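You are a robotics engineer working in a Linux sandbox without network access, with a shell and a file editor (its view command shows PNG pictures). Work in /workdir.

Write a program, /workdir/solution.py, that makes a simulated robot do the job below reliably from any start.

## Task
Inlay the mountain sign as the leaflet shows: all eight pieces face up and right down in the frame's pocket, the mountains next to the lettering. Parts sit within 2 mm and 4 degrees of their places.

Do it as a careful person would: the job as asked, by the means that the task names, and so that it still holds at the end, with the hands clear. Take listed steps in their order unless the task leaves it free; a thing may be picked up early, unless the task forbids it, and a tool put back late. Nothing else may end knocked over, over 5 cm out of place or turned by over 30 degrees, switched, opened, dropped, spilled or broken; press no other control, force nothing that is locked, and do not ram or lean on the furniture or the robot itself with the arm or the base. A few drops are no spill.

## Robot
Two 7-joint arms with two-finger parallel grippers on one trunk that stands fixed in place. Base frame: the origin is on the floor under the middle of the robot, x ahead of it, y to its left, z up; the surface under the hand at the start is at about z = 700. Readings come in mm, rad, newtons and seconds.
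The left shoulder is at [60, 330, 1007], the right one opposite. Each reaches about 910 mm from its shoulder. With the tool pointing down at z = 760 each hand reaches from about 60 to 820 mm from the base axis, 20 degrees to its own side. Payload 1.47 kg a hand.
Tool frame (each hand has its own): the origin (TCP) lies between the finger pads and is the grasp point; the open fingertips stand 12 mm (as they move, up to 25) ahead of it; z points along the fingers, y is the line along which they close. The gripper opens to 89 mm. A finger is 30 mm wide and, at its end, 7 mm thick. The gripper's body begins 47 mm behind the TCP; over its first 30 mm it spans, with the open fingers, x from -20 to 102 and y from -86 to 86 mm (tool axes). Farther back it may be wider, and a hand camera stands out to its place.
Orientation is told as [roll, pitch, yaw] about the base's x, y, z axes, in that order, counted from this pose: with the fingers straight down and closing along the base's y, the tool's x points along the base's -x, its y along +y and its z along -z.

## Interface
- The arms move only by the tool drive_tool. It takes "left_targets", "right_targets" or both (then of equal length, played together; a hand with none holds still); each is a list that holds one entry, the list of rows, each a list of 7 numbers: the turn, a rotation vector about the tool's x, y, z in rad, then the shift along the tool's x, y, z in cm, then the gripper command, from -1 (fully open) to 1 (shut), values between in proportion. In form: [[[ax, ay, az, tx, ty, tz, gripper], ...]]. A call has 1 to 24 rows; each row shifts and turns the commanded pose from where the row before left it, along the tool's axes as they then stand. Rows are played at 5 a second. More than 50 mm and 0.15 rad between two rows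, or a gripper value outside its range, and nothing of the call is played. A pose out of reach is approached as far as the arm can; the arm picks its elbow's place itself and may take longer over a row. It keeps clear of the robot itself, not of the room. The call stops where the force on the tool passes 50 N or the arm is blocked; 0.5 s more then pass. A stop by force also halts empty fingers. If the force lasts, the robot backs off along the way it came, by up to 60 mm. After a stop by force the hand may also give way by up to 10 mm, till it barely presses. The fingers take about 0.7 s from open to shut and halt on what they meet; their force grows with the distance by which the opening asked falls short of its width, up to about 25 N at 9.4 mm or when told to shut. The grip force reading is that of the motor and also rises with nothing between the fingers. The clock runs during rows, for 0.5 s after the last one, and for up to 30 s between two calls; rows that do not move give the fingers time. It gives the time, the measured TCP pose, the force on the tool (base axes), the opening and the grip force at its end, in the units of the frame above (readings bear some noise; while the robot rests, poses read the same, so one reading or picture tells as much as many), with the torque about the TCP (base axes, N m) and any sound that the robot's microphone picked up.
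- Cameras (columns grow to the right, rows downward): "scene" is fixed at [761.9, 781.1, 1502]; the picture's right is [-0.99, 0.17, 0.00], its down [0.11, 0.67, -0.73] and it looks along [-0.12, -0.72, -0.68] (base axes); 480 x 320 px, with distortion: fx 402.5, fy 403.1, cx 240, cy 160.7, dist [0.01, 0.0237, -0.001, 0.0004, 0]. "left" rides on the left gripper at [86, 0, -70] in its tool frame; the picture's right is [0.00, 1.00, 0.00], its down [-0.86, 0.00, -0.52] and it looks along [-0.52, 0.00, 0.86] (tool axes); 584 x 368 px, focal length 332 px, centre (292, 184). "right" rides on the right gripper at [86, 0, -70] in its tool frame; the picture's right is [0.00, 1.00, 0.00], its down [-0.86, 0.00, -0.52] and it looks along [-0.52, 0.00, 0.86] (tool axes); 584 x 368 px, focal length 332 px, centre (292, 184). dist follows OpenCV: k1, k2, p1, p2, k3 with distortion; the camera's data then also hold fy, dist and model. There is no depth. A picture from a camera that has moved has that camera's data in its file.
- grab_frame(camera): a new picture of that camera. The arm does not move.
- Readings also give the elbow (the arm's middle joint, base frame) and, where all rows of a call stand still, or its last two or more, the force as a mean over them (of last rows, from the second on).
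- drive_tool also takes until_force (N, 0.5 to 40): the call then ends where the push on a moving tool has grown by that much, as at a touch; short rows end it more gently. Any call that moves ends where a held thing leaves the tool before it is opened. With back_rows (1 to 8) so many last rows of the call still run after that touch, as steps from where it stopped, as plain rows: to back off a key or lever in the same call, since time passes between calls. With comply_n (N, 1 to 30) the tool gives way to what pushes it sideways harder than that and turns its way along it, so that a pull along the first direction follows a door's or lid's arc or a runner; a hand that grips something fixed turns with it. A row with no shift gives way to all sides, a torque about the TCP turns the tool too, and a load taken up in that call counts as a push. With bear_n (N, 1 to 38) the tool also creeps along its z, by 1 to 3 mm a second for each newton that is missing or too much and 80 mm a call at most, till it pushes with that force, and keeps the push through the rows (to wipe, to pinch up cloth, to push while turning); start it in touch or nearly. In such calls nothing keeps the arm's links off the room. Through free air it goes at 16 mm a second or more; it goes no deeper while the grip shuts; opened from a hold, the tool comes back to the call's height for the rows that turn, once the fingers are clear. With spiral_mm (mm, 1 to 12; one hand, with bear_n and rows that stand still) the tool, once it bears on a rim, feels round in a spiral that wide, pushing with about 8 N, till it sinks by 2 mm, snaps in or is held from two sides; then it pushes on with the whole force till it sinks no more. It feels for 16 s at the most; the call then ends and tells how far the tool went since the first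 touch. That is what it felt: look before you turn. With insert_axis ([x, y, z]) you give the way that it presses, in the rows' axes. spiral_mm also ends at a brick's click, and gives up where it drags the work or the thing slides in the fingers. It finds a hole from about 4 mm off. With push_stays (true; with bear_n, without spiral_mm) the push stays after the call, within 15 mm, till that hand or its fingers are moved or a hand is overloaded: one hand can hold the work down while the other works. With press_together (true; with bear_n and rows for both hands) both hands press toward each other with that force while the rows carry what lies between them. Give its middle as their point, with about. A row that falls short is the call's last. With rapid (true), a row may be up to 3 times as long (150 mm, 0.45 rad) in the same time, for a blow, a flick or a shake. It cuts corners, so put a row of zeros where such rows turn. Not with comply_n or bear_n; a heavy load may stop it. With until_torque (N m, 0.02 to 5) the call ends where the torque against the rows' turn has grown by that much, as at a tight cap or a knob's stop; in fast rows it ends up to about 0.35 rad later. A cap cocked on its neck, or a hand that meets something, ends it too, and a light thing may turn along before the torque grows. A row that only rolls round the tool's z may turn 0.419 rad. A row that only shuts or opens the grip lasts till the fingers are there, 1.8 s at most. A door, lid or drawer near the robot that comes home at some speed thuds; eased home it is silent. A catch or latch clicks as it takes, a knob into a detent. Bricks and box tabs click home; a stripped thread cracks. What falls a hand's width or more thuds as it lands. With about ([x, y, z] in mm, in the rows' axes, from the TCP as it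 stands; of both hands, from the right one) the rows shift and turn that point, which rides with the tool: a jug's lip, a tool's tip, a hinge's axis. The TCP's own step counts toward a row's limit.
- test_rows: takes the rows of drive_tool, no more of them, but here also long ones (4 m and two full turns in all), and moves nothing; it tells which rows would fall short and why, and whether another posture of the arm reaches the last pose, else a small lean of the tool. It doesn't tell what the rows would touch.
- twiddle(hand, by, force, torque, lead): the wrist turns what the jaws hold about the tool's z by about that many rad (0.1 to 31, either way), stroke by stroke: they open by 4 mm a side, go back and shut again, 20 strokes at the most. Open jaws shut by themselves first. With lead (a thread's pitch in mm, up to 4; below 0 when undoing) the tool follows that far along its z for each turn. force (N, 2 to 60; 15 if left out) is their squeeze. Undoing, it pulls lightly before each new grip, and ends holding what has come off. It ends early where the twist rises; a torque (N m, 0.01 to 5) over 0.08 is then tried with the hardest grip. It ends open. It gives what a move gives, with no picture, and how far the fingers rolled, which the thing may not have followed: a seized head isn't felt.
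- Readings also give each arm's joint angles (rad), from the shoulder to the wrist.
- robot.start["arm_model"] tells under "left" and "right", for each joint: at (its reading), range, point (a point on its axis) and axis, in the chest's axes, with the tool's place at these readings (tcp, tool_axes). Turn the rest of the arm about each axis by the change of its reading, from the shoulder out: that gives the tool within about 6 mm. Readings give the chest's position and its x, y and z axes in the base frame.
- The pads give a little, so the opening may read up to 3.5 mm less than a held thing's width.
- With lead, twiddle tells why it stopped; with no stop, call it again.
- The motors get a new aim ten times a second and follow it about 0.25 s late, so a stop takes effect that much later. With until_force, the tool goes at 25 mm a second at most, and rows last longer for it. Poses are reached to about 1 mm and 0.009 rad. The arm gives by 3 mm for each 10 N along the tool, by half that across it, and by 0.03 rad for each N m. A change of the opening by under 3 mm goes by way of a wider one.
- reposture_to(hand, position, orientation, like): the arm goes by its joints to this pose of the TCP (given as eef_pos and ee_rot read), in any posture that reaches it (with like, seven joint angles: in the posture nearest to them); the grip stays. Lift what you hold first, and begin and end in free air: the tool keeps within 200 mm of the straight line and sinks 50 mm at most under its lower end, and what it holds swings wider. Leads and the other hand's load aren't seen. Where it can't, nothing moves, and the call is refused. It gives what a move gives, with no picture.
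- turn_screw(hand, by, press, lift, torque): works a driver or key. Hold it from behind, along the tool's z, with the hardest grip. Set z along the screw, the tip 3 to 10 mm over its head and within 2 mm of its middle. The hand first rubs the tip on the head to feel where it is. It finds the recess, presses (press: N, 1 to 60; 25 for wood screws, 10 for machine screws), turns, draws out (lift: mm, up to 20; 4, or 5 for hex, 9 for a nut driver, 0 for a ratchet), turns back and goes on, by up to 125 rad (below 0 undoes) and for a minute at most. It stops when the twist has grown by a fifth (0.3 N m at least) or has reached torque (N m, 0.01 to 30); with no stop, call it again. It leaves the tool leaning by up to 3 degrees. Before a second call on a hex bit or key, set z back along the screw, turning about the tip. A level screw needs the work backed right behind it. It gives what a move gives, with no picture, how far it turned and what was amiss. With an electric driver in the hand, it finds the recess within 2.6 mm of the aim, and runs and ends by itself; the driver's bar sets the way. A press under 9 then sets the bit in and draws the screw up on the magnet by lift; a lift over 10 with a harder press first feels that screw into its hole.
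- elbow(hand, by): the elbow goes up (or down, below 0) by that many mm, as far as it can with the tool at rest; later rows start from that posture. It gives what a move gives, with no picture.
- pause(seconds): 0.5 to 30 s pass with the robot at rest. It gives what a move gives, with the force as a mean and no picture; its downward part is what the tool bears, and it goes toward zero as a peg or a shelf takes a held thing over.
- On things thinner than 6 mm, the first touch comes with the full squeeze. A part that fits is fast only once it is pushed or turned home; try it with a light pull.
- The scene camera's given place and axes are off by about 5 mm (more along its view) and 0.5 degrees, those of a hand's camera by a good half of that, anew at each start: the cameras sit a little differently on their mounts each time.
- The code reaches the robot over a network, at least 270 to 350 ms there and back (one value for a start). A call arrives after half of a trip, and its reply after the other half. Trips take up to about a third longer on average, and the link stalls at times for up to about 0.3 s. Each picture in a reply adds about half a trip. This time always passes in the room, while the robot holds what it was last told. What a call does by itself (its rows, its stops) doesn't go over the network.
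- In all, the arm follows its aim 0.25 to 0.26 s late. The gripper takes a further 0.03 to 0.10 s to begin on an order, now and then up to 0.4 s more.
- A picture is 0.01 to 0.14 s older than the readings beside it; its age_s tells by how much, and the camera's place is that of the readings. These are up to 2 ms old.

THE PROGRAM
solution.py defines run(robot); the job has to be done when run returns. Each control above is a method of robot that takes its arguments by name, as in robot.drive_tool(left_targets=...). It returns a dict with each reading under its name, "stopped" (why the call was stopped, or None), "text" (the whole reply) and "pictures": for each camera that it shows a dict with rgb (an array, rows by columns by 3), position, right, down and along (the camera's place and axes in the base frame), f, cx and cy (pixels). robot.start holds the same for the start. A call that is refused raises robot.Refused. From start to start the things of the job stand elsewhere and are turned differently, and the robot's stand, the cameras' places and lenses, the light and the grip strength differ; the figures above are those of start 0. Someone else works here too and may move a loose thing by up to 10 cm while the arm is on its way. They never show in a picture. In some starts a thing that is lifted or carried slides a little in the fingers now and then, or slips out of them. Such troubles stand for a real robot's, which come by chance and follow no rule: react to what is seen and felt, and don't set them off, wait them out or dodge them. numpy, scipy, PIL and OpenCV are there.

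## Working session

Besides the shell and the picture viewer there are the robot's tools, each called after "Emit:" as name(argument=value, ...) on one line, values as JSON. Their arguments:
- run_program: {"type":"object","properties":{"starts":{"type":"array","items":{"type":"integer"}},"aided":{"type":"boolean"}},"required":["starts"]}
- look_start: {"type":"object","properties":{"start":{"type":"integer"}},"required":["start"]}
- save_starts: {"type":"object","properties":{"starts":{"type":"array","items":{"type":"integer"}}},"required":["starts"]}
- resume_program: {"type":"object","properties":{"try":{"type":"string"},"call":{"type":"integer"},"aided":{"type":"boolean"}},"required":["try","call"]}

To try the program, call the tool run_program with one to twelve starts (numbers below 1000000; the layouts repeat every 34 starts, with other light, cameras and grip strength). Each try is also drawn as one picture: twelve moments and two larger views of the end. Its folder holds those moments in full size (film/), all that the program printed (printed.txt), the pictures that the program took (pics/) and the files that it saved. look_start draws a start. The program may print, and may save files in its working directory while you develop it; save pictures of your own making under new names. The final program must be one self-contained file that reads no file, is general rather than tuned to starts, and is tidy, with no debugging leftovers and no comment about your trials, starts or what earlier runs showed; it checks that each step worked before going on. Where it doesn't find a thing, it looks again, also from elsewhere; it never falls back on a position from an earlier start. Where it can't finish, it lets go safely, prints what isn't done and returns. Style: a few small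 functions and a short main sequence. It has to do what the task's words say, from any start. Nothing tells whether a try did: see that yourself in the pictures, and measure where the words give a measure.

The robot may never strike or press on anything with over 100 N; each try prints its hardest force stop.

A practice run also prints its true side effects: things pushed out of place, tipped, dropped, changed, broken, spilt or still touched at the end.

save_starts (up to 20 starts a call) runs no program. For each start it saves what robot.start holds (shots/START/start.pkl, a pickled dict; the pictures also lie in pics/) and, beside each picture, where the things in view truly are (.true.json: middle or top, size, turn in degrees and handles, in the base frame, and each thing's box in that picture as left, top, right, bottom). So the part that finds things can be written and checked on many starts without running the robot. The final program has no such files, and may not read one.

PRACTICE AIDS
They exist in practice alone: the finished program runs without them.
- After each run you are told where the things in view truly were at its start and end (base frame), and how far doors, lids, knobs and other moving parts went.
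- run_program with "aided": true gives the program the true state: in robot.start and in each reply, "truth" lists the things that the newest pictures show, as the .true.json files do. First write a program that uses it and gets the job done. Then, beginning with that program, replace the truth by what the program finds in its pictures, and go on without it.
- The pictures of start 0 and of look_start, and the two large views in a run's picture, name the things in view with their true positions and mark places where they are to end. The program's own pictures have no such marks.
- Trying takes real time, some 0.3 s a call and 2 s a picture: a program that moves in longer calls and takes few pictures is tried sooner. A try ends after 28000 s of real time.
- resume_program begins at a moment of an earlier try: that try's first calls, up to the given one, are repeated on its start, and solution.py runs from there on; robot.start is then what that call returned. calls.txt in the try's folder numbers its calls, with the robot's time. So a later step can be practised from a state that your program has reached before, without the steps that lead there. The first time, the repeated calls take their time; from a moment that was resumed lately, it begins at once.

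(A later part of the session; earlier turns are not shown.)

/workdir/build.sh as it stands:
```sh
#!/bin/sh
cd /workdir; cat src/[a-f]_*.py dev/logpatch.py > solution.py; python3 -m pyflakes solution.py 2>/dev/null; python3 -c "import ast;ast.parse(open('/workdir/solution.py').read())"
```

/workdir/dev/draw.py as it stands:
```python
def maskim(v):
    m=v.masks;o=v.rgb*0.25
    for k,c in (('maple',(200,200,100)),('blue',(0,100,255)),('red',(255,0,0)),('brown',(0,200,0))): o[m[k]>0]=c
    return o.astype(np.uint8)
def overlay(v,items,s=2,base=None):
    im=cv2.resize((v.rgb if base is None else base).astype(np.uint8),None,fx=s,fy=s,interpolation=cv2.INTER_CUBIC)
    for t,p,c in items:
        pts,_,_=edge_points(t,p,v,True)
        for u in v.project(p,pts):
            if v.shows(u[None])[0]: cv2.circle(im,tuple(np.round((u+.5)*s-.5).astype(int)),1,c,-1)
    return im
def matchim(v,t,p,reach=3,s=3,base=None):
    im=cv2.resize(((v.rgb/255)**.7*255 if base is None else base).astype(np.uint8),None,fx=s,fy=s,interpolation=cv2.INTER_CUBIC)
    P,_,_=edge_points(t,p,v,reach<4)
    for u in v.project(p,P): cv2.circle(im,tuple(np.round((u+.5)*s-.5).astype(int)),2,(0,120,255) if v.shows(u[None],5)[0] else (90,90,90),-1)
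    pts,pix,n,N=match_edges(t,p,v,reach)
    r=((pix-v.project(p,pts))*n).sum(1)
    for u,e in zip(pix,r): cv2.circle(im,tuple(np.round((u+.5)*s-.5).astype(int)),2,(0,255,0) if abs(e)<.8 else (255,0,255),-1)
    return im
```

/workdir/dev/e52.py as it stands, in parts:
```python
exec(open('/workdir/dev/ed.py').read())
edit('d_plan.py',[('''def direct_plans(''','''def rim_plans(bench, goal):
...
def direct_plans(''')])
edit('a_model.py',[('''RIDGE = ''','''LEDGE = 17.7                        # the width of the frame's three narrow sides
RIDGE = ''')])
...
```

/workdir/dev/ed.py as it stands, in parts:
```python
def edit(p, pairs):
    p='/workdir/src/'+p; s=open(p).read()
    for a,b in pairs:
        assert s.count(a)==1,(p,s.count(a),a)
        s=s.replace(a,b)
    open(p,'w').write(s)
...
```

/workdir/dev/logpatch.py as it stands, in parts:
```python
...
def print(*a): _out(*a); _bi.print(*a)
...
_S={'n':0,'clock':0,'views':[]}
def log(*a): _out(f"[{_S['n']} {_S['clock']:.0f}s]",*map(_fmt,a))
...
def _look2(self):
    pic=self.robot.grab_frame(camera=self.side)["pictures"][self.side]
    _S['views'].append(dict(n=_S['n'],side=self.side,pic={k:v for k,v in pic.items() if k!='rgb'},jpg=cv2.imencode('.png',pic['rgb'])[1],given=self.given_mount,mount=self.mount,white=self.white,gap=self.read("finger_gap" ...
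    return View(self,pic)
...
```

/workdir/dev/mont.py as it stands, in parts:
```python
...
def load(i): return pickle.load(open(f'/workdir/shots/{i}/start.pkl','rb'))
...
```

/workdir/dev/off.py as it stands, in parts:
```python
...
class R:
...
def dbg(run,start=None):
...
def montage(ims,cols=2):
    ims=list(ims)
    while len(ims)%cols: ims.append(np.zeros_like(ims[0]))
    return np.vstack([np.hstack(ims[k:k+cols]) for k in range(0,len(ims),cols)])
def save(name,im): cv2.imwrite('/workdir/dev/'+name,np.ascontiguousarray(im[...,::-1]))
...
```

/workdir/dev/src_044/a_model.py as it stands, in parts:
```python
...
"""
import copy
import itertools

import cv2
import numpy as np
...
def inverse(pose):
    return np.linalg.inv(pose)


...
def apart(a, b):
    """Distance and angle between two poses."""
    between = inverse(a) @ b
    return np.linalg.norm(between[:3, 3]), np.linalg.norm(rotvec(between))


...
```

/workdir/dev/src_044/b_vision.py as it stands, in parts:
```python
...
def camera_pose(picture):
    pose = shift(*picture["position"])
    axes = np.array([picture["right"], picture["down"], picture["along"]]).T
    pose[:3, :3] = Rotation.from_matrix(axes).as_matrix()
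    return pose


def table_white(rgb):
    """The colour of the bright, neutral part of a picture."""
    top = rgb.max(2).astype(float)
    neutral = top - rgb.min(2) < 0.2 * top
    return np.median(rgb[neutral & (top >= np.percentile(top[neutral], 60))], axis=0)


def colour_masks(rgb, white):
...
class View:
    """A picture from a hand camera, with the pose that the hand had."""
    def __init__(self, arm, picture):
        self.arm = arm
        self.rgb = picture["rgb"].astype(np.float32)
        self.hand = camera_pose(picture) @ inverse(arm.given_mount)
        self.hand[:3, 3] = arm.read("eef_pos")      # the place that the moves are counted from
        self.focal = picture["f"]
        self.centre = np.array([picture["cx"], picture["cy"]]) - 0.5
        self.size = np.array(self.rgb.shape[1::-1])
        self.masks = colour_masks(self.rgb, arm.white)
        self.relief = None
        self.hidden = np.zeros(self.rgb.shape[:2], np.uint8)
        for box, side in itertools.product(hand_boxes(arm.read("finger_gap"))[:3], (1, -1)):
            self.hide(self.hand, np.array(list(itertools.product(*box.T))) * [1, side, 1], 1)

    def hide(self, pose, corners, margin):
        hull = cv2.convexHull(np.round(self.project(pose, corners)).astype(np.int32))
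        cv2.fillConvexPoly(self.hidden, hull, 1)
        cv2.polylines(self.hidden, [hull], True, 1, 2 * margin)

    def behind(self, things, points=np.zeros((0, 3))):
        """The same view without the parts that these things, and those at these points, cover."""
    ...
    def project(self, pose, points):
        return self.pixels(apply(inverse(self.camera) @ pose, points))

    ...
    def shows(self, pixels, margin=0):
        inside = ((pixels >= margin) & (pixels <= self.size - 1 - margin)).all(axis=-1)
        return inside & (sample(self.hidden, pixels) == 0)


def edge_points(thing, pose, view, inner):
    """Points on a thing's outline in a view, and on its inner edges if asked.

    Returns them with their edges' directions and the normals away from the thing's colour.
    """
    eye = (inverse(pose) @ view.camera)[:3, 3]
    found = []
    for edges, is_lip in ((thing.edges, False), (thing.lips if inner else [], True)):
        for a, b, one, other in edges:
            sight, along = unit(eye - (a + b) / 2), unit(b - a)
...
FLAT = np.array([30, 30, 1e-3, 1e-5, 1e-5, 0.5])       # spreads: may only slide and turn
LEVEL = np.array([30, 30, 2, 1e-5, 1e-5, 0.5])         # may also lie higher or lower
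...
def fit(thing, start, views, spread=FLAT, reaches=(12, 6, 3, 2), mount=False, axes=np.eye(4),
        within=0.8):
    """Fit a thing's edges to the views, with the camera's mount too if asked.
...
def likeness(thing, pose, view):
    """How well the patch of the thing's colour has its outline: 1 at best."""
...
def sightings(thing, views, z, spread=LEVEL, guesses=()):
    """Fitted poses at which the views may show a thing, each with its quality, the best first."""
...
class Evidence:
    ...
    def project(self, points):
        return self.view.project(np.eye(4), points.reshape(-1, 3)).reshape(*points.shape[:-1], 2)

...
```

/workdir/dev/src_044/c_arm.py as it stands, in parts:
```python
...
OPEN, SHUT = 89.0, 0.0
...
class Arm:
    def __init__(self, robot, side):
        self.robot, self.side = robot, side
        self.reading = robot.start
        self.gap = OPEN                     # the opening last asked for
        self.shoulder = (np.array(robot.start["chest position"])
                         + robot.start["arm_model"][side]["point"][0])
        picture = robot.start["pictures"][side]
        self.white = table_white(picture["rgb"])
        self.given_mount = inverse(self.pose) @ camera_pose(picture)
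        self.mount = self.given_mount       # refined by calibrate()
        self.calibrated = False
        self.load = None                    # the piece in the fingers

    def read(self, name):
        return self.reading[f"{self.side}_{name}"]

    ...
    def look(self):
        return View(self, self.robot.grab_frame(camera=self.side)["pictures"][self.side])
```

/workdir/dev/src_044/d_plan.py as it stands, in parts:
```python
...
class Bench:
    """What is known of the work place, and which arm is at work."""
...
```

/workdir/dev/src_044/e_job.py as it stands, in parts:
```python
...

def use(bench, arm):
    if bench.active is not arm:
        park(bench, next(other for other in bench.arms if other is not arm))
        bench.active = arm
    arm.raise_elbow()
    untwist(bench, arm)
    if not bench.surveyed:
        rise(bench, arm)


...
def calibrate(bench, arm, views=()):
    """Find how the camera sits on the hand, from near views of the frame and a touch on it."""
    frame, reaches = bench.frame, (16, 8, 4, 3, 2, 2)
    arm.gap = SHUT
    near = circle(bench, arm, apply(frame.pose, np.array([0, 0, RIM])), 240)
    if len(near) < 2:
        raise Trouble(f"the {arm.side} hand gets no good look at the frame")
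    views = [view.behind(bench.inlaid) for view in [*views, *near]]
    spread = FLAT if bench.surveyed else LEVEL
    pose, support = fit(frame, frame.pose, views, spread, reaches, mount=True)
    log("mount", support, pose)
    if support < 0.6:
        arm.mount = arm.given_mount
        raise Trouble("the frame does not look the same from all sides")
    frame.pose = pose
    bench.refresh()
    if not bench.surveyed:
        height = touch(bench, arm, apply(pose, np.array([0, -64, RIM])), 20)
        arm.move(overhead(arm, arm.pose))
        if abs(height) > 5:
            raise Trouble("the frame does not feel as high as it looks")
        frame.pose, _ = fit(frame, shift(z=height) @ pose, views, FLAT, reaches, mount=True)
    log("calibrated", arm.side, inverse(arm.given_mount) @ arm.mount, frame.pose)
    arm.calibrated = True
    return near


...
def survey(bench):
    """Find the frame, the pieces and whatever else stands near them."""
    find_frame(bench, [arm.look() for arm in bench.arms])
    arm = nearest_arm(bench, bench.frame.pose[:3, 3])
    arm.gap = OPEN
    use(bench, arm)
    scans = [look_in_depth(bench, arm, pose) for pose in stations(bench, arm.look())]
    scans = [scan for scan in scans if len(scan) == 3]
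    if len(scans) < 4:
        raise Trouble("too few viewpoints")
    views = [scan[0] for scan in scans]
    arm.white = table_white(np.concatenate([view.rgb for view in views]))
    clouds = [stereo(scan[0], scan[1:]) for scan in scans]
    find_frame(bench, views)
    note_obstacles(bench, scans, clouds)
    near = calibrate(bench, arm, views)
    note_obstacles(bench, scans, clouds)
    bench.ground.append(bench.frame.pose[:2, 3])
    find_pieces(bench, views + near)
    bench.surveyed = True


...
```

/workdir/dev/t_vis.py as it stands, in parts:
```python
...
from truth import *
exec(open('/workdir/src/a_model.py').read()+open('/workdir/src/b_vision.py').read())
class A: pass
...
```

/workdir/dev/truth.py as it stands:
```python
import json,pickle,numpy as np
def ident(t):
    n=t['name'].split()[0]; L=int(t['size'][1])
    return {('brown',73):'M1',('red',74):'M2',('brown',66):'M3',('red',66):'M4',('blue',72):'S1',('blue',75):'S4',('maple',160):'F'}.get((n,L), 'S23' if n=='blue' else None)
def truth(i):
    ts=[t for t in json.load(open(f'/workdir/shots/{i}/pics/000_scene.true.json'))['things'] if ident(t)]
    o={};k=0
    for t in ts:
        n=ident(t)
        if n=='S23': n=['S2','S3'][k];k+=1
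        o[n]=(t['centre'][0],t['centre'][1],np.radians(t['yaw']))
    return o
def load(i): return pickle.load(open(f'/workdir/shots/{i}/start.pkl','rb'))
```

```bash
cd /workdir; cat dev/ed.py; cat > dev/e50.py <<'E'
exec(open('/workdir/dev/ed.py').read())
edit('a_model.py',[("import copy\nimport itertools\n","import copy\nimport functools\nimport itertools\n")])
edit('b_vision.py',[('''    """The colour of the bright, neutral part of a picture."""
    top = rgb.max(2).astype(float)
    neutral = top - rgb.min(2) < 0.2 * top
    return np.median(rgb[neutral & (top >= np.percentile(top[neutral], 60))], axis=0)
''','''    """The table's colour: the commonest tint among these pixels, the bright ones counting most."""
    colours = rgb.reshape(-1, 3) + 1.0
    tints, bins = np.log(colours[:, ::2] / colours[:, 1:2]), np.linspace(-0.5, 0.5, 51)
    counts = np.histogram2d(*tints.T, bins, weights=colours.min(1) ** 3)[0]
    peak = np.unravel_index(cv2.GaussianBlur(counts, (0, 0), 1).argmax(), counts.shape)
    own = colours[np.abs(tints - bins[list(peak)] - 0.01).max(1) < 0.05]
    return np.median(own[own[:, 1] >= np.median(own[:, 1]) - 5], axis=0)
'''),
('''        self.masks = colour_masks(self.rgb, arm.white)
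''',''),
('''    def hide(self, pose, corners, margin):
''','''    @functools.cached_property
    def masks(self):
        return colour_masks(self.rgb, self.arm.white)

    def hide(self, pose, corners, margin):
'''),
('''def edge_points(thing, pose, view, inner):
''','''def balance(frame, views):
    """Take a camera's white from what its views show of the table round the frame."""
    ring = np.mgrid[-240:241:6, -240:241:6, 0:1].reshape(3, -1).T
    ring = ring[(np.abs(ring[:, :2]) > frame.outline.max(0) + 25).any(1)]
    colours = []
    for view in views:
        pixels = view.project(frame.pose, ring)
        columns, rows = pixels[view.shows(pixels)].astype(int).T
        colours.append(view.rgb[rows, columns])
    views[0].arm.white = table_white(np.concatenate(colours))


def edge_points(thing, pose, view, inner):
''')])
edit('c_arm.py',[('''        picture = robot.start["pictures"][side]
        self.white = table_white(picture["rgb"])
        self.given_mount = inverse(self.pose) @ camera_pose(picture)
        self.mount = self.given_mount       # refined by calibrate()
''','''        self.given_mount = inverse(self.pose) @ camera_pose(robot.start["pictures"][side])
        self.mount = self.given_mount       # refined by calibrate()
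        self.white = None                   # the table's colour as the camera shows it
'''),
('''        return View(self, self.robot.grab_frame(camera=self.side)["pictures"][self.side])
''','''        view = View(self, self.robot.grab_frame(camera=self.side)["pictures"][self.side])
        if not self.calibrated:
            self.white = table_white(view.rgb)
        return view
''')])
edit('e_job.py',[('''    arm.white = table_white(np.concatenate([view.rgb for view in views]))
''','''    balance(bench.frame, views)
'''),
('''    frame, reaches = bench.frame, (16, 8, 4, 3, 2, 2)
    arm.gap = SHUT
''','''    frame, reaches = bench.frame, (16, 8, 4, 3, 2, 2)
    use(bench, arm)
    arm.gap = SHUT
'''),
('''    views = [view.behind(bench.inlaid) for view in [*views, *near]]
''','''    views = [view.behind(bench.inlaid) for view in [*views, *near]]
    balance(frame, views)
'''),
('''    use(bench, arm)
    if not arm.calibrated:
        calibrate(bench, arm)
''','''    if arm.calibrated:
        use(bench, arm)
    else:
        calibrate(bench, arm)
''')])
E
python3 dev/e50.py; diff -r src dev/src_044 | head -120
```

```text
def edit(p, pairs):
    p='/workdir/src/'+p; s=open(p).read()
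    for a,b in pairs:
        assert s.count(a)==1,(p,s.count(a),a)
        s=s.replace(a,b)
    open(p,'w').write(s)
def between(p,a,b):
    s=open('/workdir/src/'+p).read(); i=s.index(a); return s[i:s.index(b,i)]
diff -r src/a_model.py dev/src_044/a_model.py
7d6
< import functools
diff -r src/b_vision.py dev/src_044/b_vision.py
11,17c11,14
<     """The table's colour: the commonest tint among these pixels, the bright ones counting most."""
<     colours = rgb.reshape(-1, 3) + 1.0
<     tints, bins = np.log(colours[:, ::2] / colours[:, 1:2]), np.linspace(-0.5, 0.5, 51)
<     counts = np.histogram2d(*tints.T, bins, weights=colours.min(1) ** 3)[0]
<     peak = np.unravel_index(cv2.GaussianBlur(counts, (0, 0), 1).argmax(), counts.shape)
<     own = colours[np.abs(tints - bins[list(peak)] - 0.01).max(1) < 0.05]
<     return np.median(own[own[:, 1] >= np.median(own[:, 1]) - 5], axis=0)
---
>     """The colour of the bright, neutral part of a picture."""
>     top = rgb.max(2).astype(float)
>     neutral = top - rgb.min(2) < 0.2 * top
>     return np.median(rgb[neutral & (top >= np.percentile(top[neutral], 60))], axis=0)
75a73
>         self.masks = colour_masks(self.rgb, arm.white)
81,84d78
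<     @functools.cached_property
<     def masks(self):
<         return colour_masks(self.rgb, self.arm.white)
< 
131,142d124
< 
< 
< def balance(frame, views):
<     """Take a camera's white from what its views show of the table round the frame."""
<     ring = np.mgrid[-240:241:6, -240:241:6, 0:1].reshape(3, -1).T
<     ring = ring[(np.abs(ring[:, :2]) > frame.outline.max(0) + 25).any(1)]
<     colours = []
<     for view in views:
<         pixels = view.project(frame.pose, ring)
<         columns, rows = pixels[view.shows(pixels)].astype(int).T
<         colours.append(view.rgb[rows, columns])
<     views[0].arm.white = table_white(np.concatenate(colours))
diff -r src/c_arm.py dev/src_044/c_arm.py
67c67,69
<         self.given_mount = inverse(self.pose) @ camera_pose(robot.start["pictures"][side])
---
>         picture = robot.start["pictures"][side]
>         self.white = table_white(picture["rgb"])
>         self.given_mount = inverse(self.pose) @ camera_pose(picture)
69d70
<         self.white = None                   # the table's colour as the camera shows it
231,234c232
<         view = View(self, self.robot.grab_frame(camera=self.side)["pictures"][self.side])
<         if not self.calibrated:
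<             self.white = table_white(view.rgb)
<         return view
---
>         return View(self, self.robot.grab_frame(camera=self.side)["pictures"][self.side])
diff -r src/e_job.py dev/src_044/e_job.py
134d133
<     use(bench, arm)
140d138
<     balance(frame, views)
161,163c159,160
<     if arm.calibrated:
<         use(bench, arm)
<     else:
---
>     use(bench, arm)
>     if not arm.calibrated:
212c209
<     balance(bench.frame, views)
---
>     arm.white = table_white(np.concatenate([view.rgb for view in views]))
```

```bash
cd /workdir; cat > dev/t50.py <<'E'
exec(open('/workdir/dev/off.py').read())
import os
def log(*a): pass
names=['M1','M2','M3','M4','S1','S2','S3','S4']
for name in sys.argv[1:]:
    d=pickle.load(open(f'/workdir/runs/{name}/dbg.pkl','rb')); i=int(name.split('start')[-1])
    side=d['views'][10]['side']
    own=[v for v in d['views'] if v['side']==side]
    k=next((k for k,v in enumerate(own) if np.abs(v['mount']-v['given']).max()>1e-6),None)
    mount=own[k]['mount'] if k else own[0]['given']; k=k or 26
    raw=own[2:k-3:3]+own[k-3:k]
    out=[]
    for mode in ('old','new'):
        b=Bench(R(0)); a=b.arms[side=='right']; V=[]
        for v in raw:
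            a.given_mount=v['given']; a.mount=mount; a.reading=dict(a.reading); a.reading[a.side+'_finger_gap']=v.get('gap',0); a.reading[a.side+'_eef_pos']=v['pos']
            V.append(View(a,dict(v['pic'],rgb=cv2.imdecode(v['jpg'],1))))
        b.frame.pose=d['poses'][0]
        if mode=='old': a.white=own[-1]['white']
        else: balance(b.frame,V)
        fs=[max([s[0] for s in sightings(b.frame,[v],700.0,LEVEL)],default=0) for v in V[:7]]
        sc=[]; second=[]
        for p in b.pieces:
            s=sightings(p,V,b.level,FLAT); sc.append(s[0][0] if s else 0); second.append(next((x[0] for x in s if apart(x[1],s[0][1])[0]>15 or apart(x[1],s[0][1])[1]>.4),0))
        print(name,mode,a.white.round(),'F',np.sort(fs)[::-1][:3],'P',np.array(sc),'2nd',np.array(second),flush=True)
E
(timeout 560 python3 dev/t50.py 046_start29 044_start141 044_start140 044_start139 044_start138 044_start137 039_start113 038_start89 > dev/a.txt 2>&1 &
timeout 560 python3 dev/t50.py 044_start136 044_start125 044_start124 044_start123 044_start122 044_start121 038_start112 038_start103 > dev/b.txt 2>&1; wait); cat dev/a.txt dev/b.txt
```

```text
046_start29 old [121. 132. 136.] F [0. 0. 0.] P [0.6  0.71 0.64 0.63 0.74 0.86 0.83 0.81] 2nd [0.52 0.48 0.49 0.63 0.68 0.61 0.65 0.71]
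046_start29 new [135. 160. 181.] F [0.92 0.8  0.79] P [0.76 0.75 0.7  0.66 0.72 0.83 0.77 0.79] 2nd [0.62 0.61 0.61 0.65 0.66 0.6  0.65 0.67]
044_start141 old [145. 142. 139.] F [0.89 0.77 0.25] P [0.7  0.71 0.82 0.74 0.87 0.85 0.88 0.89] 2nd [0.64 0.58 0.63 0.56 0.71 0.69 0.7  0.61]
044_start141 new [147. 147. 148.] F [0.9  0.79 0.25] P [0.71 0.78 0.82 0.74 0.86 0.84 0.86 0.88] 2nd [0.65 0.59 0.63 0.55 0.71 0.63 0.71 0.64]
044_start140 old [187. 185. 183.] F [0.88 0.77 0.67] P [0.84 0.79 0.76 0.73 0.85 0.86 0.81 0.89] 2nd [0.65 0.63 0.65 0.61 0.67 0.68 0.69 0.64]
044_start140 new [192. 193. 194.] F [0.89 0.79 0.69] P [0.85 0.8  0.77 0.74 0.84 0.85 0.81 0.88] 2nd [0.66 0.63 0.64 0.61 0.66 0.67 0.68 0.64]
044_start139 old [141. 147. 145.] F [0.85 0.84 0.74] P [0.86 0.78 0.88 0.82 0.86 0.91 0.92 0.87] 2nd [0.72 0.63 0.65 0.56 0.73 0.68 0.71 0.73]
044_start139 new [143. 152. 156.] F [0.86 0.85 0.76] P [0.87 0.78 0.89 0.83 0.85 0.89 0.9  0.85] 2nd [0.73 0.63 0.66 0.58 0.72 0.67 0.7  0.72]
044_start138 old [173. 174. 170.] F [0.94 0.91 0.86] P [0.84 0.77 0.85 0.82 0.91 0.85 0.92 0.89] 2nd [0.69 0.65 0.64 0.56 0.72 0.68 0.75 0.68]
044_start138 new [188. 191. 188.] F [0.94 0.91 0.87] P [0.85 0.77 0.85 0.82 0.91 0.84 0.91 0.89] 2nd [0.69 0.65 0.64 0.56 0.72 0.67 0.75 0.67]
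044_start137 old [159. 158. 161.] F [0.89 0.81 0.79] P [0.78 0.73 0.79 0.71 0.86 0.85 0.83 0.77] 2nd [0.65 0.56 0.65 0.59 0.67 0.64 0.67 0.66]
044_start137 new [157. 160. 164.] F [0.9  0.83 0.8 ] P [0.81 0.74 0.82 0.71 0.85 0.85 0.83 0.76] 2nd [0.66 0.58 0.65 0.61 0.66 0.64 0.66 0.65]
039_start113 old [124. 131. 134.] F [0.94 0.9  0.84] P [0.82 0.82 0.86 0.74 0.86 0.85 0.88 0.85] 2nd [0.71 0.61 0.67 0.63 0.72 0.65 0.68 0.66]
039_start113 new [122. 133. 141.] F [0.95 0.92 0.86] P [0.85 0.83 0.9  0.75 0.84 0.82 0.86 0.83] 2nd [0.74 0.58 0.7  0.63 0.69 0.64 0.71 0.63]
038_start89 old [176. 182. 187.] F [0.97 0.9  0.77] P [0.8  0.83 0.86 0.76 0.83 0.81 0.92 0.91] 2nd [0.69 0.63 0.72 0.65 0.71 0.68 0.69 0.6 ]
038_start89 new [164. 175. 187.] F [0.99 0.9  0.8 ] P [0.83 0.83 0.88 0.79 0.81 0.78 0.9  0.89] 2nd [0.7  0.71 0.74 0.65 0.7  0.68 0.67 0.62]
044_start136 old [156. 163. 161.] F [0.87 0.83 0.76] P [0.81 0.85 0.86 0.8  0.84 0.9  0.86 0.87] 2nd [0.69 0.61 0.63 0.63 0.7  0.67 0.67 0.69]
044_start136 new [159. 170. 172.] F [0.87 0.85 0.77] P [0.83 0.85 0.87 0.81 0.83 0.88 0.85 0.85] 2nd [0.71 0.62 0.61 0.64 0.7  0.68 0.68 0.67]
044_start125 old [176. 175. 173.] F [0.93 0.86 0.75] P [0.77 0.79 0.89 0.77 0.85 0.89 0.91 0.89] 2nd [0.77 0.63 0.67 0.65 0.75 0.7  0.7  0.62]
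044_start125 new [173. 174. 175.] F [0.93 0.86 0.76] P [0.78 0.8  0.9  0.78 0.84 0.89 0.9  0.88] 2nd [0.77 0.64 0.67 0.65 0.75 0.7  0.7  0.69]
044_start124 old [144. 146. 144.] F [0.9  0.87 0.87] P [0.87 0.82 0.83 0.78 0.84 0.89 0.87 0.92] 2nd [0.7  0.61 0.63 0.64 0.72 0.68 0.72 0.61]
044_start124 new [148. 153. 154.] F [0.91 0.88 0.87] P [0.88 0.82 0.83 0.79 0.84 0.88 0.86 0.91] 2nd [0.7  0.62 0.64 0.63 0.71 0.67 0.72 0.69]
044_start123 old [187. 179. 176.] F [0.97 0.89 0.77] P [0.76 0.81 0.84 0.76 0.81 0.78 0.78 0.87] 2nd [0.68 0.6  0.7  0.61 0.66 0.62 0.69 0.59]
044_start123 new [187. 182. 181.] F [0.98 0.89 0.77] P [0.77 0.82 0.85 0.76 0.8  0.77 0.85 0.86] 2nd [0.68 0.59 0.71 0.63 0.66 0.62 0.67 0.7 ]
044_start122 old [163. 164. 165.] F [0.96 0.92 0.8 ] P [0.84 0.87 0.87 0.86 0.8  0.87 0.89 0.92] 2nd [0.68 0.72 0.71 0.68 0.71 0.66 0.65 0.71]
044_start122 new [158. 162. 166.] F [0.96 0.93 0.81] P [0.84 0.86 0.88 0.86 0.78 0.86 0.88 0.91] 2nd [0.69 0.73 0.71 0.68 0.69 0.66 0.67 0.7 ]
044_start121 old [159. 166. 165.] F [0.95 0.95 0.89] P [0.83 0.78 0.89 0.84 0.91 0.87 0.92 0.9 ] 2nd [0.69 0.68 0.64 0.61 0.74 0.68 0.69 0.61]
044_start121 new [161. 171. 173.] F [0.97 0.97 0.9 ] P [0.83 0.78 0.89 0.85 0.9  0.83 0.91 0.89] 2nd [0.7  0.69 0.66 0.63 0.73 0.67 0.69 0.62]
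038_start112 old [193. 198. 200.] F [0.88 0.86 0.84] P [0.83 0.88 0.83 0.83 0.81 0.88 0.92 0.88] 2nd [0.71 0.68 0.65 0.7  0.72 0.71 0.67 0.71]
038_start112 new [191. 201. 210.] F [0.9  0.89 0.88] P [0.83 0.89 0.84 0.83 0.77 0.88 0.9  0.86] 2nd [0.72 0.68 0.65 0.71 0.71 0.64 0.67 0.67]
038_start103 old [170. 170. 169.] F [0.86 0.83 0.79] P [0.74 0.8  0.81 0.76 0.83 0.85 0.89 0.88] 2nd [0.67 0.56 0.64 0.61 0.73 0.7  0.72 0.65]
038_start103 new [173. 177. 181.] F [0.85 0.84 0.81] P [0.78 0.81 0.83 0.75 0.81 0.84 0.88 0.87] 2nd [0.68 0.6  0.71 0.6  0.7  0.65 0.71 0.64]
```

```bash
cd /workdir; cat > dev/t51.py <<'E'
exec(open('/workdir/dev/off.py').read())
name=sys.argv[1]
d=pickle.load(open(f'/workdir/runs/{name}/dbg.pkl','rb'))
side=d['views'][10]['side']
own=[v for v in d['views'] if v['side']==side]
k=next((k for k,v in enumerate(own) if np.abs(v['mount']-v['given']).max()>1e-6),None)
print(k,len(own),[v['n'] for v in own])
mount=own[k]['mount'] if k else own[0]['given']; k=k or 26
raw=own[2:k-3:3]+own[k-3:k]
b=Bench(R(0)); a=b.arms[side=='right']; V=[]
for v in raw:
    a.given_mount=v['given']; a.mount=mount; a.reading=dict(a.reading); a.reading[a.side+'_finger_gap']=v.get('gap',0); a.reading[a.side+'_eef_pos']=v['pos']
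    V.append(View(a,dict(v['pic'],rgb=cv2.imdecode(v['jpg'],1))))
b.frame.pose=d['poses'][0]; balance(b.frame,V)
p,s=fit(b.frame,b.frame.pose,V,FLAT,(16,8,4,3,2,2),mount=True); print(s,p[:3,3]); b.frame.pose=p
for pc in b.pieces:
    sc,pose=sightings(pc,V,b.level,FLAT)[0]; pc.pose=pose
    shown=[v for v in V if v.shows(v.project(pose,pc.face)).all()]
    print(pc.name,round(sc,2),pose[:3,3],'support',np.array([fit(pc,pose,[v],FLAT*1e-3,(2,))[1] for v in shown]),'like',np.array([likeness(pc,pose,v) for v in shown]))
ims=[]
for v in V[:1]+V[-3:]:
    im=v.rgb.copy(); 
    for n,c in (('maple',(0,255,0)),('brown',(255,255,0)),('red',(255,0,255)),('blue',(0,255,255))):
        m=v.masks[n]>0; im[m]=im[m]*0.6+0.4*np.array(c)
    ims+=[v.rgb.astype(np.uint8),im.astype(np.uint8)]
save('x.png',montage(ims,2))
E
python3 dev/t51.py 046_start29
```

```text
None 26 [2, 7, 10, 13, 16, 19, 22, 25, 28, 31, 34, 37, 40, 43, 46, 49, 52, 57, 60, 63, 66, 69, 72, 81, 84, 87]
0.8287596048298573 [689.97 -88.72 699.24]
brown mountain piece 1 0.77 [ 573.83 -191.13  699.24] support [0.83 0.87 0.75 0.78] like [0.86 0.68 0.6  0.83]
red mountain piece 2 0.82 [654.6  150.73 699.24] support [0.94 0.77 0.88] like [0.77 0.81 0.65]
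brown mountain piece 3 0.81 [577.19  15.92 699.24] support [0.71 0.93 0.94 0.75 0.95] like [0.77 0.84 0.66 0.76 0.78]
red mountain piece 4 0.79 [819.18  14.6  699.24] support [0.89 0.79 0.71 0.87 0.71 0.88 0.76 0.81] like [0.81 0.66 0.64 0.78 0.67 0.76 0.83 0.81]
blue sky piece 1 0.84 [ 507.44 -113.44  699.24] support [1.   0.74 0.92 0.91] like [0.83 0.69 0.75 0.75]
blue sky piece 2 0.86 [760.32 243.01 699.24] support [1.  1.  0.7 1. ] like [0.84 0.85 0.91 0.7 ]
blue sky piece 3 0.86 [784.19 102.15 699.24] support [0.9  1.   0.97 0.95 0.86] like [0.82 0.83 0.9  0.77 0.84]
blue sky piece 4 0.87 [624.09  59.14 699.24] support [0.81 0.52 1.   1.  ] like [0.87 0.93 0.77 0.89]
```

View /workdir/dev/x.png

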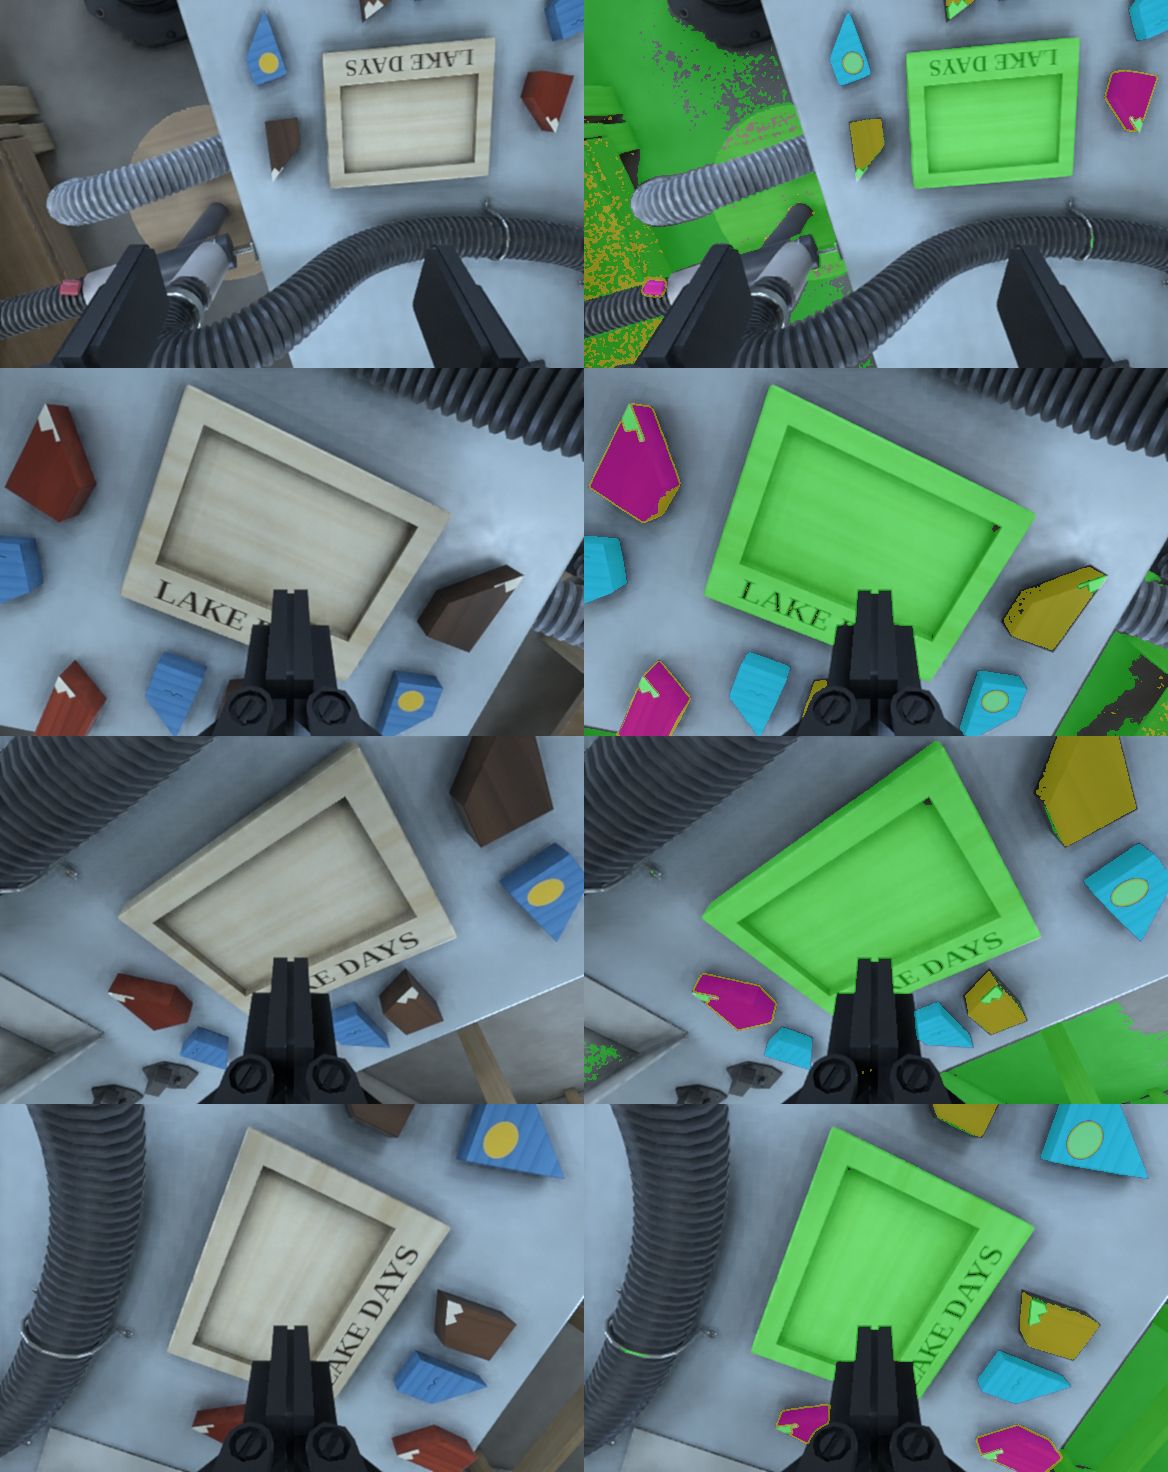

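```bash
cd /workdir; python3 dev/t51.py 044_start141; grep -n "found\|Looking\|located" runs/044_start141/log.txt | head -20; for s in 27 28 30; do echo == $s; cat runs/045_start$s/printed.txt; done
```

```text
26 41 [2, 8, 11, 14, 17, 20, 23, 26, 29, 32, 35, 39, 42, 45, 48, 51, 54, 57, 60, 63, 66, 69, 72, 75, 78, 81, 88, 91, 94, 97, 102, 104, 109, 111, 114, 323, 325, 329, 331, 335, 346]
0.9012048192771084 [614.38  -7.25 699.18]
brown mountain piece 1 0.72 [460.03  58.77 699.18] support [0.8  0.71 0.94 0.61] like [0.73 0.64 0.68 0.73]
red mountain piece 2 0.78 [591.71 213.12 699.18] support [0.9  0.87 0.88 0.82] like [0.56 0.75 0.5  0.82]
brown mountain piece 3 0.82 [461.03  59.78 699.18] support [0.78 0.89 1.   0.81] like [0.84 0.72 0.75 0.81]
red mountain piece 4 0.74 [832.2   38.46 699.18] support [0.71 0.71 0.85] like [0.79 0.75 0.66]
blue sky piece 1 0.86 [388.28  29.37 699.18] support [0.95 0.94 1.   0.94] like [0.81 0.7  0.69 0.83]
blue sky piece 2 0.84 [656.16 269.27 699.18] support [1.   0.94 1.  ] like [0.69 0.78 0.61]
blue sky piece 3 0.86 [714.58 136.75 699.18] support [1.   0.96 0.81 0.89 0.82] like [0.84 0.85 0.86 0.7  0.91]
blue sky piece 4 0.88 [511.19 132.11 699.18] support [1.  0.9 1.  0.9 0.9] like [0.88 0.78 0.84 0.73 0.85]
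15:[84 127s] found blue sky piece 4 0.88 <511.2 132.1 699.2 yaw -147.7 tilt -0.0,-0.0>
16:[84 127s] found blue sky piece 3 0.86 <714.5 136.8 699.2 yaw -121.0 tilt -0.0,-0.0>
17:[84 127s] found blue sky piece 1 0.86 <388.3 29.4 699.2 yaw 65.8 tilt -0.0,0.0>
18:[84 127s] found blue sky piece 2 0.84 <656.2 269.3 699.2 yaw -89.6 tilt 0.0,-0.0>
19:[84 127s] found brown mountain piece 3 0.82 <461.0 59.8 699.2 yaw -134.0 tilt -0.0,-0.0>
20:[84 127s] found red mountain piece 2 0.78 <591.6 213.2 699.2 yaw -129.8 tilt -0.0,-0.0>
21:[84 127s] found red mountain piece 4 0.74 <832.2 38.5 699.2 yaw -133.6 tilt 0.0,-0.0>
22:Looking again: the brown mountain piece 1 has to be found first.
28:[97 171s] located brown mountain piece 1 2.67 0.91 <556.2 -167.1 699.2 yaw -133.3 tilt -0.0,0.0> <196.3 112.8 -13.0 yaw 11.8 tilt -0.0,-0.0>
29:[97 171s] found blue sky piece 4 0.91 <511.8 131.8 699.2 yaw -147.9 tilt -0.0,-0.0>
30:[97 171s] found blue sky piece 1 0.88 <388.3 29.6 699.2 yaw 65.5 tilt 0.0,0.0>
31:[97 171s] found blue sky piece 2 0.87 <657.4 269.3 699.2 yaw -90.0 tilt 0.0,0.0>
32:[97 171s] found blue sky piece 3 0.87 <714.4 136.7 699.2 yaw -121.3 tilt -0.0,-0.0>
33:[97 171s] found brown mountain piece 3 0.84 <461.6 59.1 699.2 yaw -134.7 tilt 0.0,-0.0>
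34:[97 171s] found red mountain piece 4 0.78 <831.7 38.3 699.2 yaw -134.3 tilt 0.0,-0.0>
35:[97 171s] found red mountain piece 2 0.76 <592.0 212.9 699.2 yaw -129.8 tilt -0.0,0.0>
== 27
Looking again: the brown mountain piece 1 has to be found first.
Looking again: the red mountain piece 2 is not where it was.
Looking again: the blue sky piece 2 slipped out of the fingers.
== 28
Looking again: the brown mountain piece 1 has to be found first.
Looking again: the brown mountain piece 1 slipped out of the fingers.
Looking again: the brown mountain piece 1 slipped out of the fingers.
== 30
Looking again: the brown mountain piece 1 has to be found first.
Looking again: the red mountain piece 2 is not where it was.
Looking again: the brown mountain piece 3 slipped out of the fingers.
```

```bash
cd /workdir; python3 - <<'E'
p='dev/logpatch.py'; s=open(p).read()
s=s.replace("""    _S['views'].append(dict(n=""","""    if not self.calibrated: self.white=table_white(pic['rgb'].astype(np.float32))
    _S['views'].append(dict(n=""")
open(p,'w').write(s)
E
./build.sh; cat dev/brief.sh; cat dev/measure.py
```

```text
#!/bin/sh
# one line per event of some runs
for r in "$@"; do echo "== $r"; grep -E "Looking again|DRAW|TIGHT|UNTWIST|nudge|STOP|Not done|Giving|located|PLAN|FLIP|LETGO|EMPTY|NUDGE|slid |laid|test:" /workdir/runs/$r/log.txt | grep -v "on purpose\|STOP.*left the tool" | sed -E 's/(blue|brown|red) (sky|mountain) piece /\2/; s/Looking again/!!/; s/mountain/M/; s/sky/S/' | awk '{ if ($3=="located") {print $1,"loc",$4,$5,$6,$9,$10,$11,$12,$13} else if ($3=="PLAN"||$3=="FLIP") {print $1,$3,$4,$5,$6,$7,$8,($NF=="None"?"slot":"table " $(NF-4) " " $(NF-1) " " $NF)} else if ($3=="laid") {print "laid",$4,$5,$6} else print substr($0,1,120) }' | tr '\n' '|' | cut -c1-4500; echo; done
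"""stdin: one line a try: start, then x y z yaw of frame, M1, S1, M2, S2, M3, S3, M4, S4."""
import sys, numpy as np
R=(32,74,46,66,30)
want=[]
for k in range(4):
    x=-60+40*k; hi,lo=max(R[k:k+2]),min(R[k:k+2])
    want+=[(x,-43+hi/2,725),(x,-43+(lo+105)/2,722)]
for line in sys.stdin:
    v=[float(t) for t in line.split()]
    if not v: continue
    a=np.array(v[1:]).reshape(9,4); f=a[0]; P=a[1:]; W=np.array(want)
    # the frame's turn is given in whole degrees: take the best within that rounding
    best=None
    for d in np.linspace(-.5,.5,11):
        t=np.radians(f[3]+d); c,s=np.cos(t),np.sin(t)
        e=np.linalg.norm((P[:,:2]-f[:2])@np.array([[c,-s],[s,c]])-W[:,:2],axis=1)
        if best is None or (e**2).sum()<(best**2).sum(): best=e
    print(int(v[0]),'worst xy %.1f'%best.max(),'worst z %.0f'%abs(P[:,2]-W[:,2]).max(),'worst turn %.0f'%abs(P[:,3]-f[3]).max(),np.round(best,1))
```

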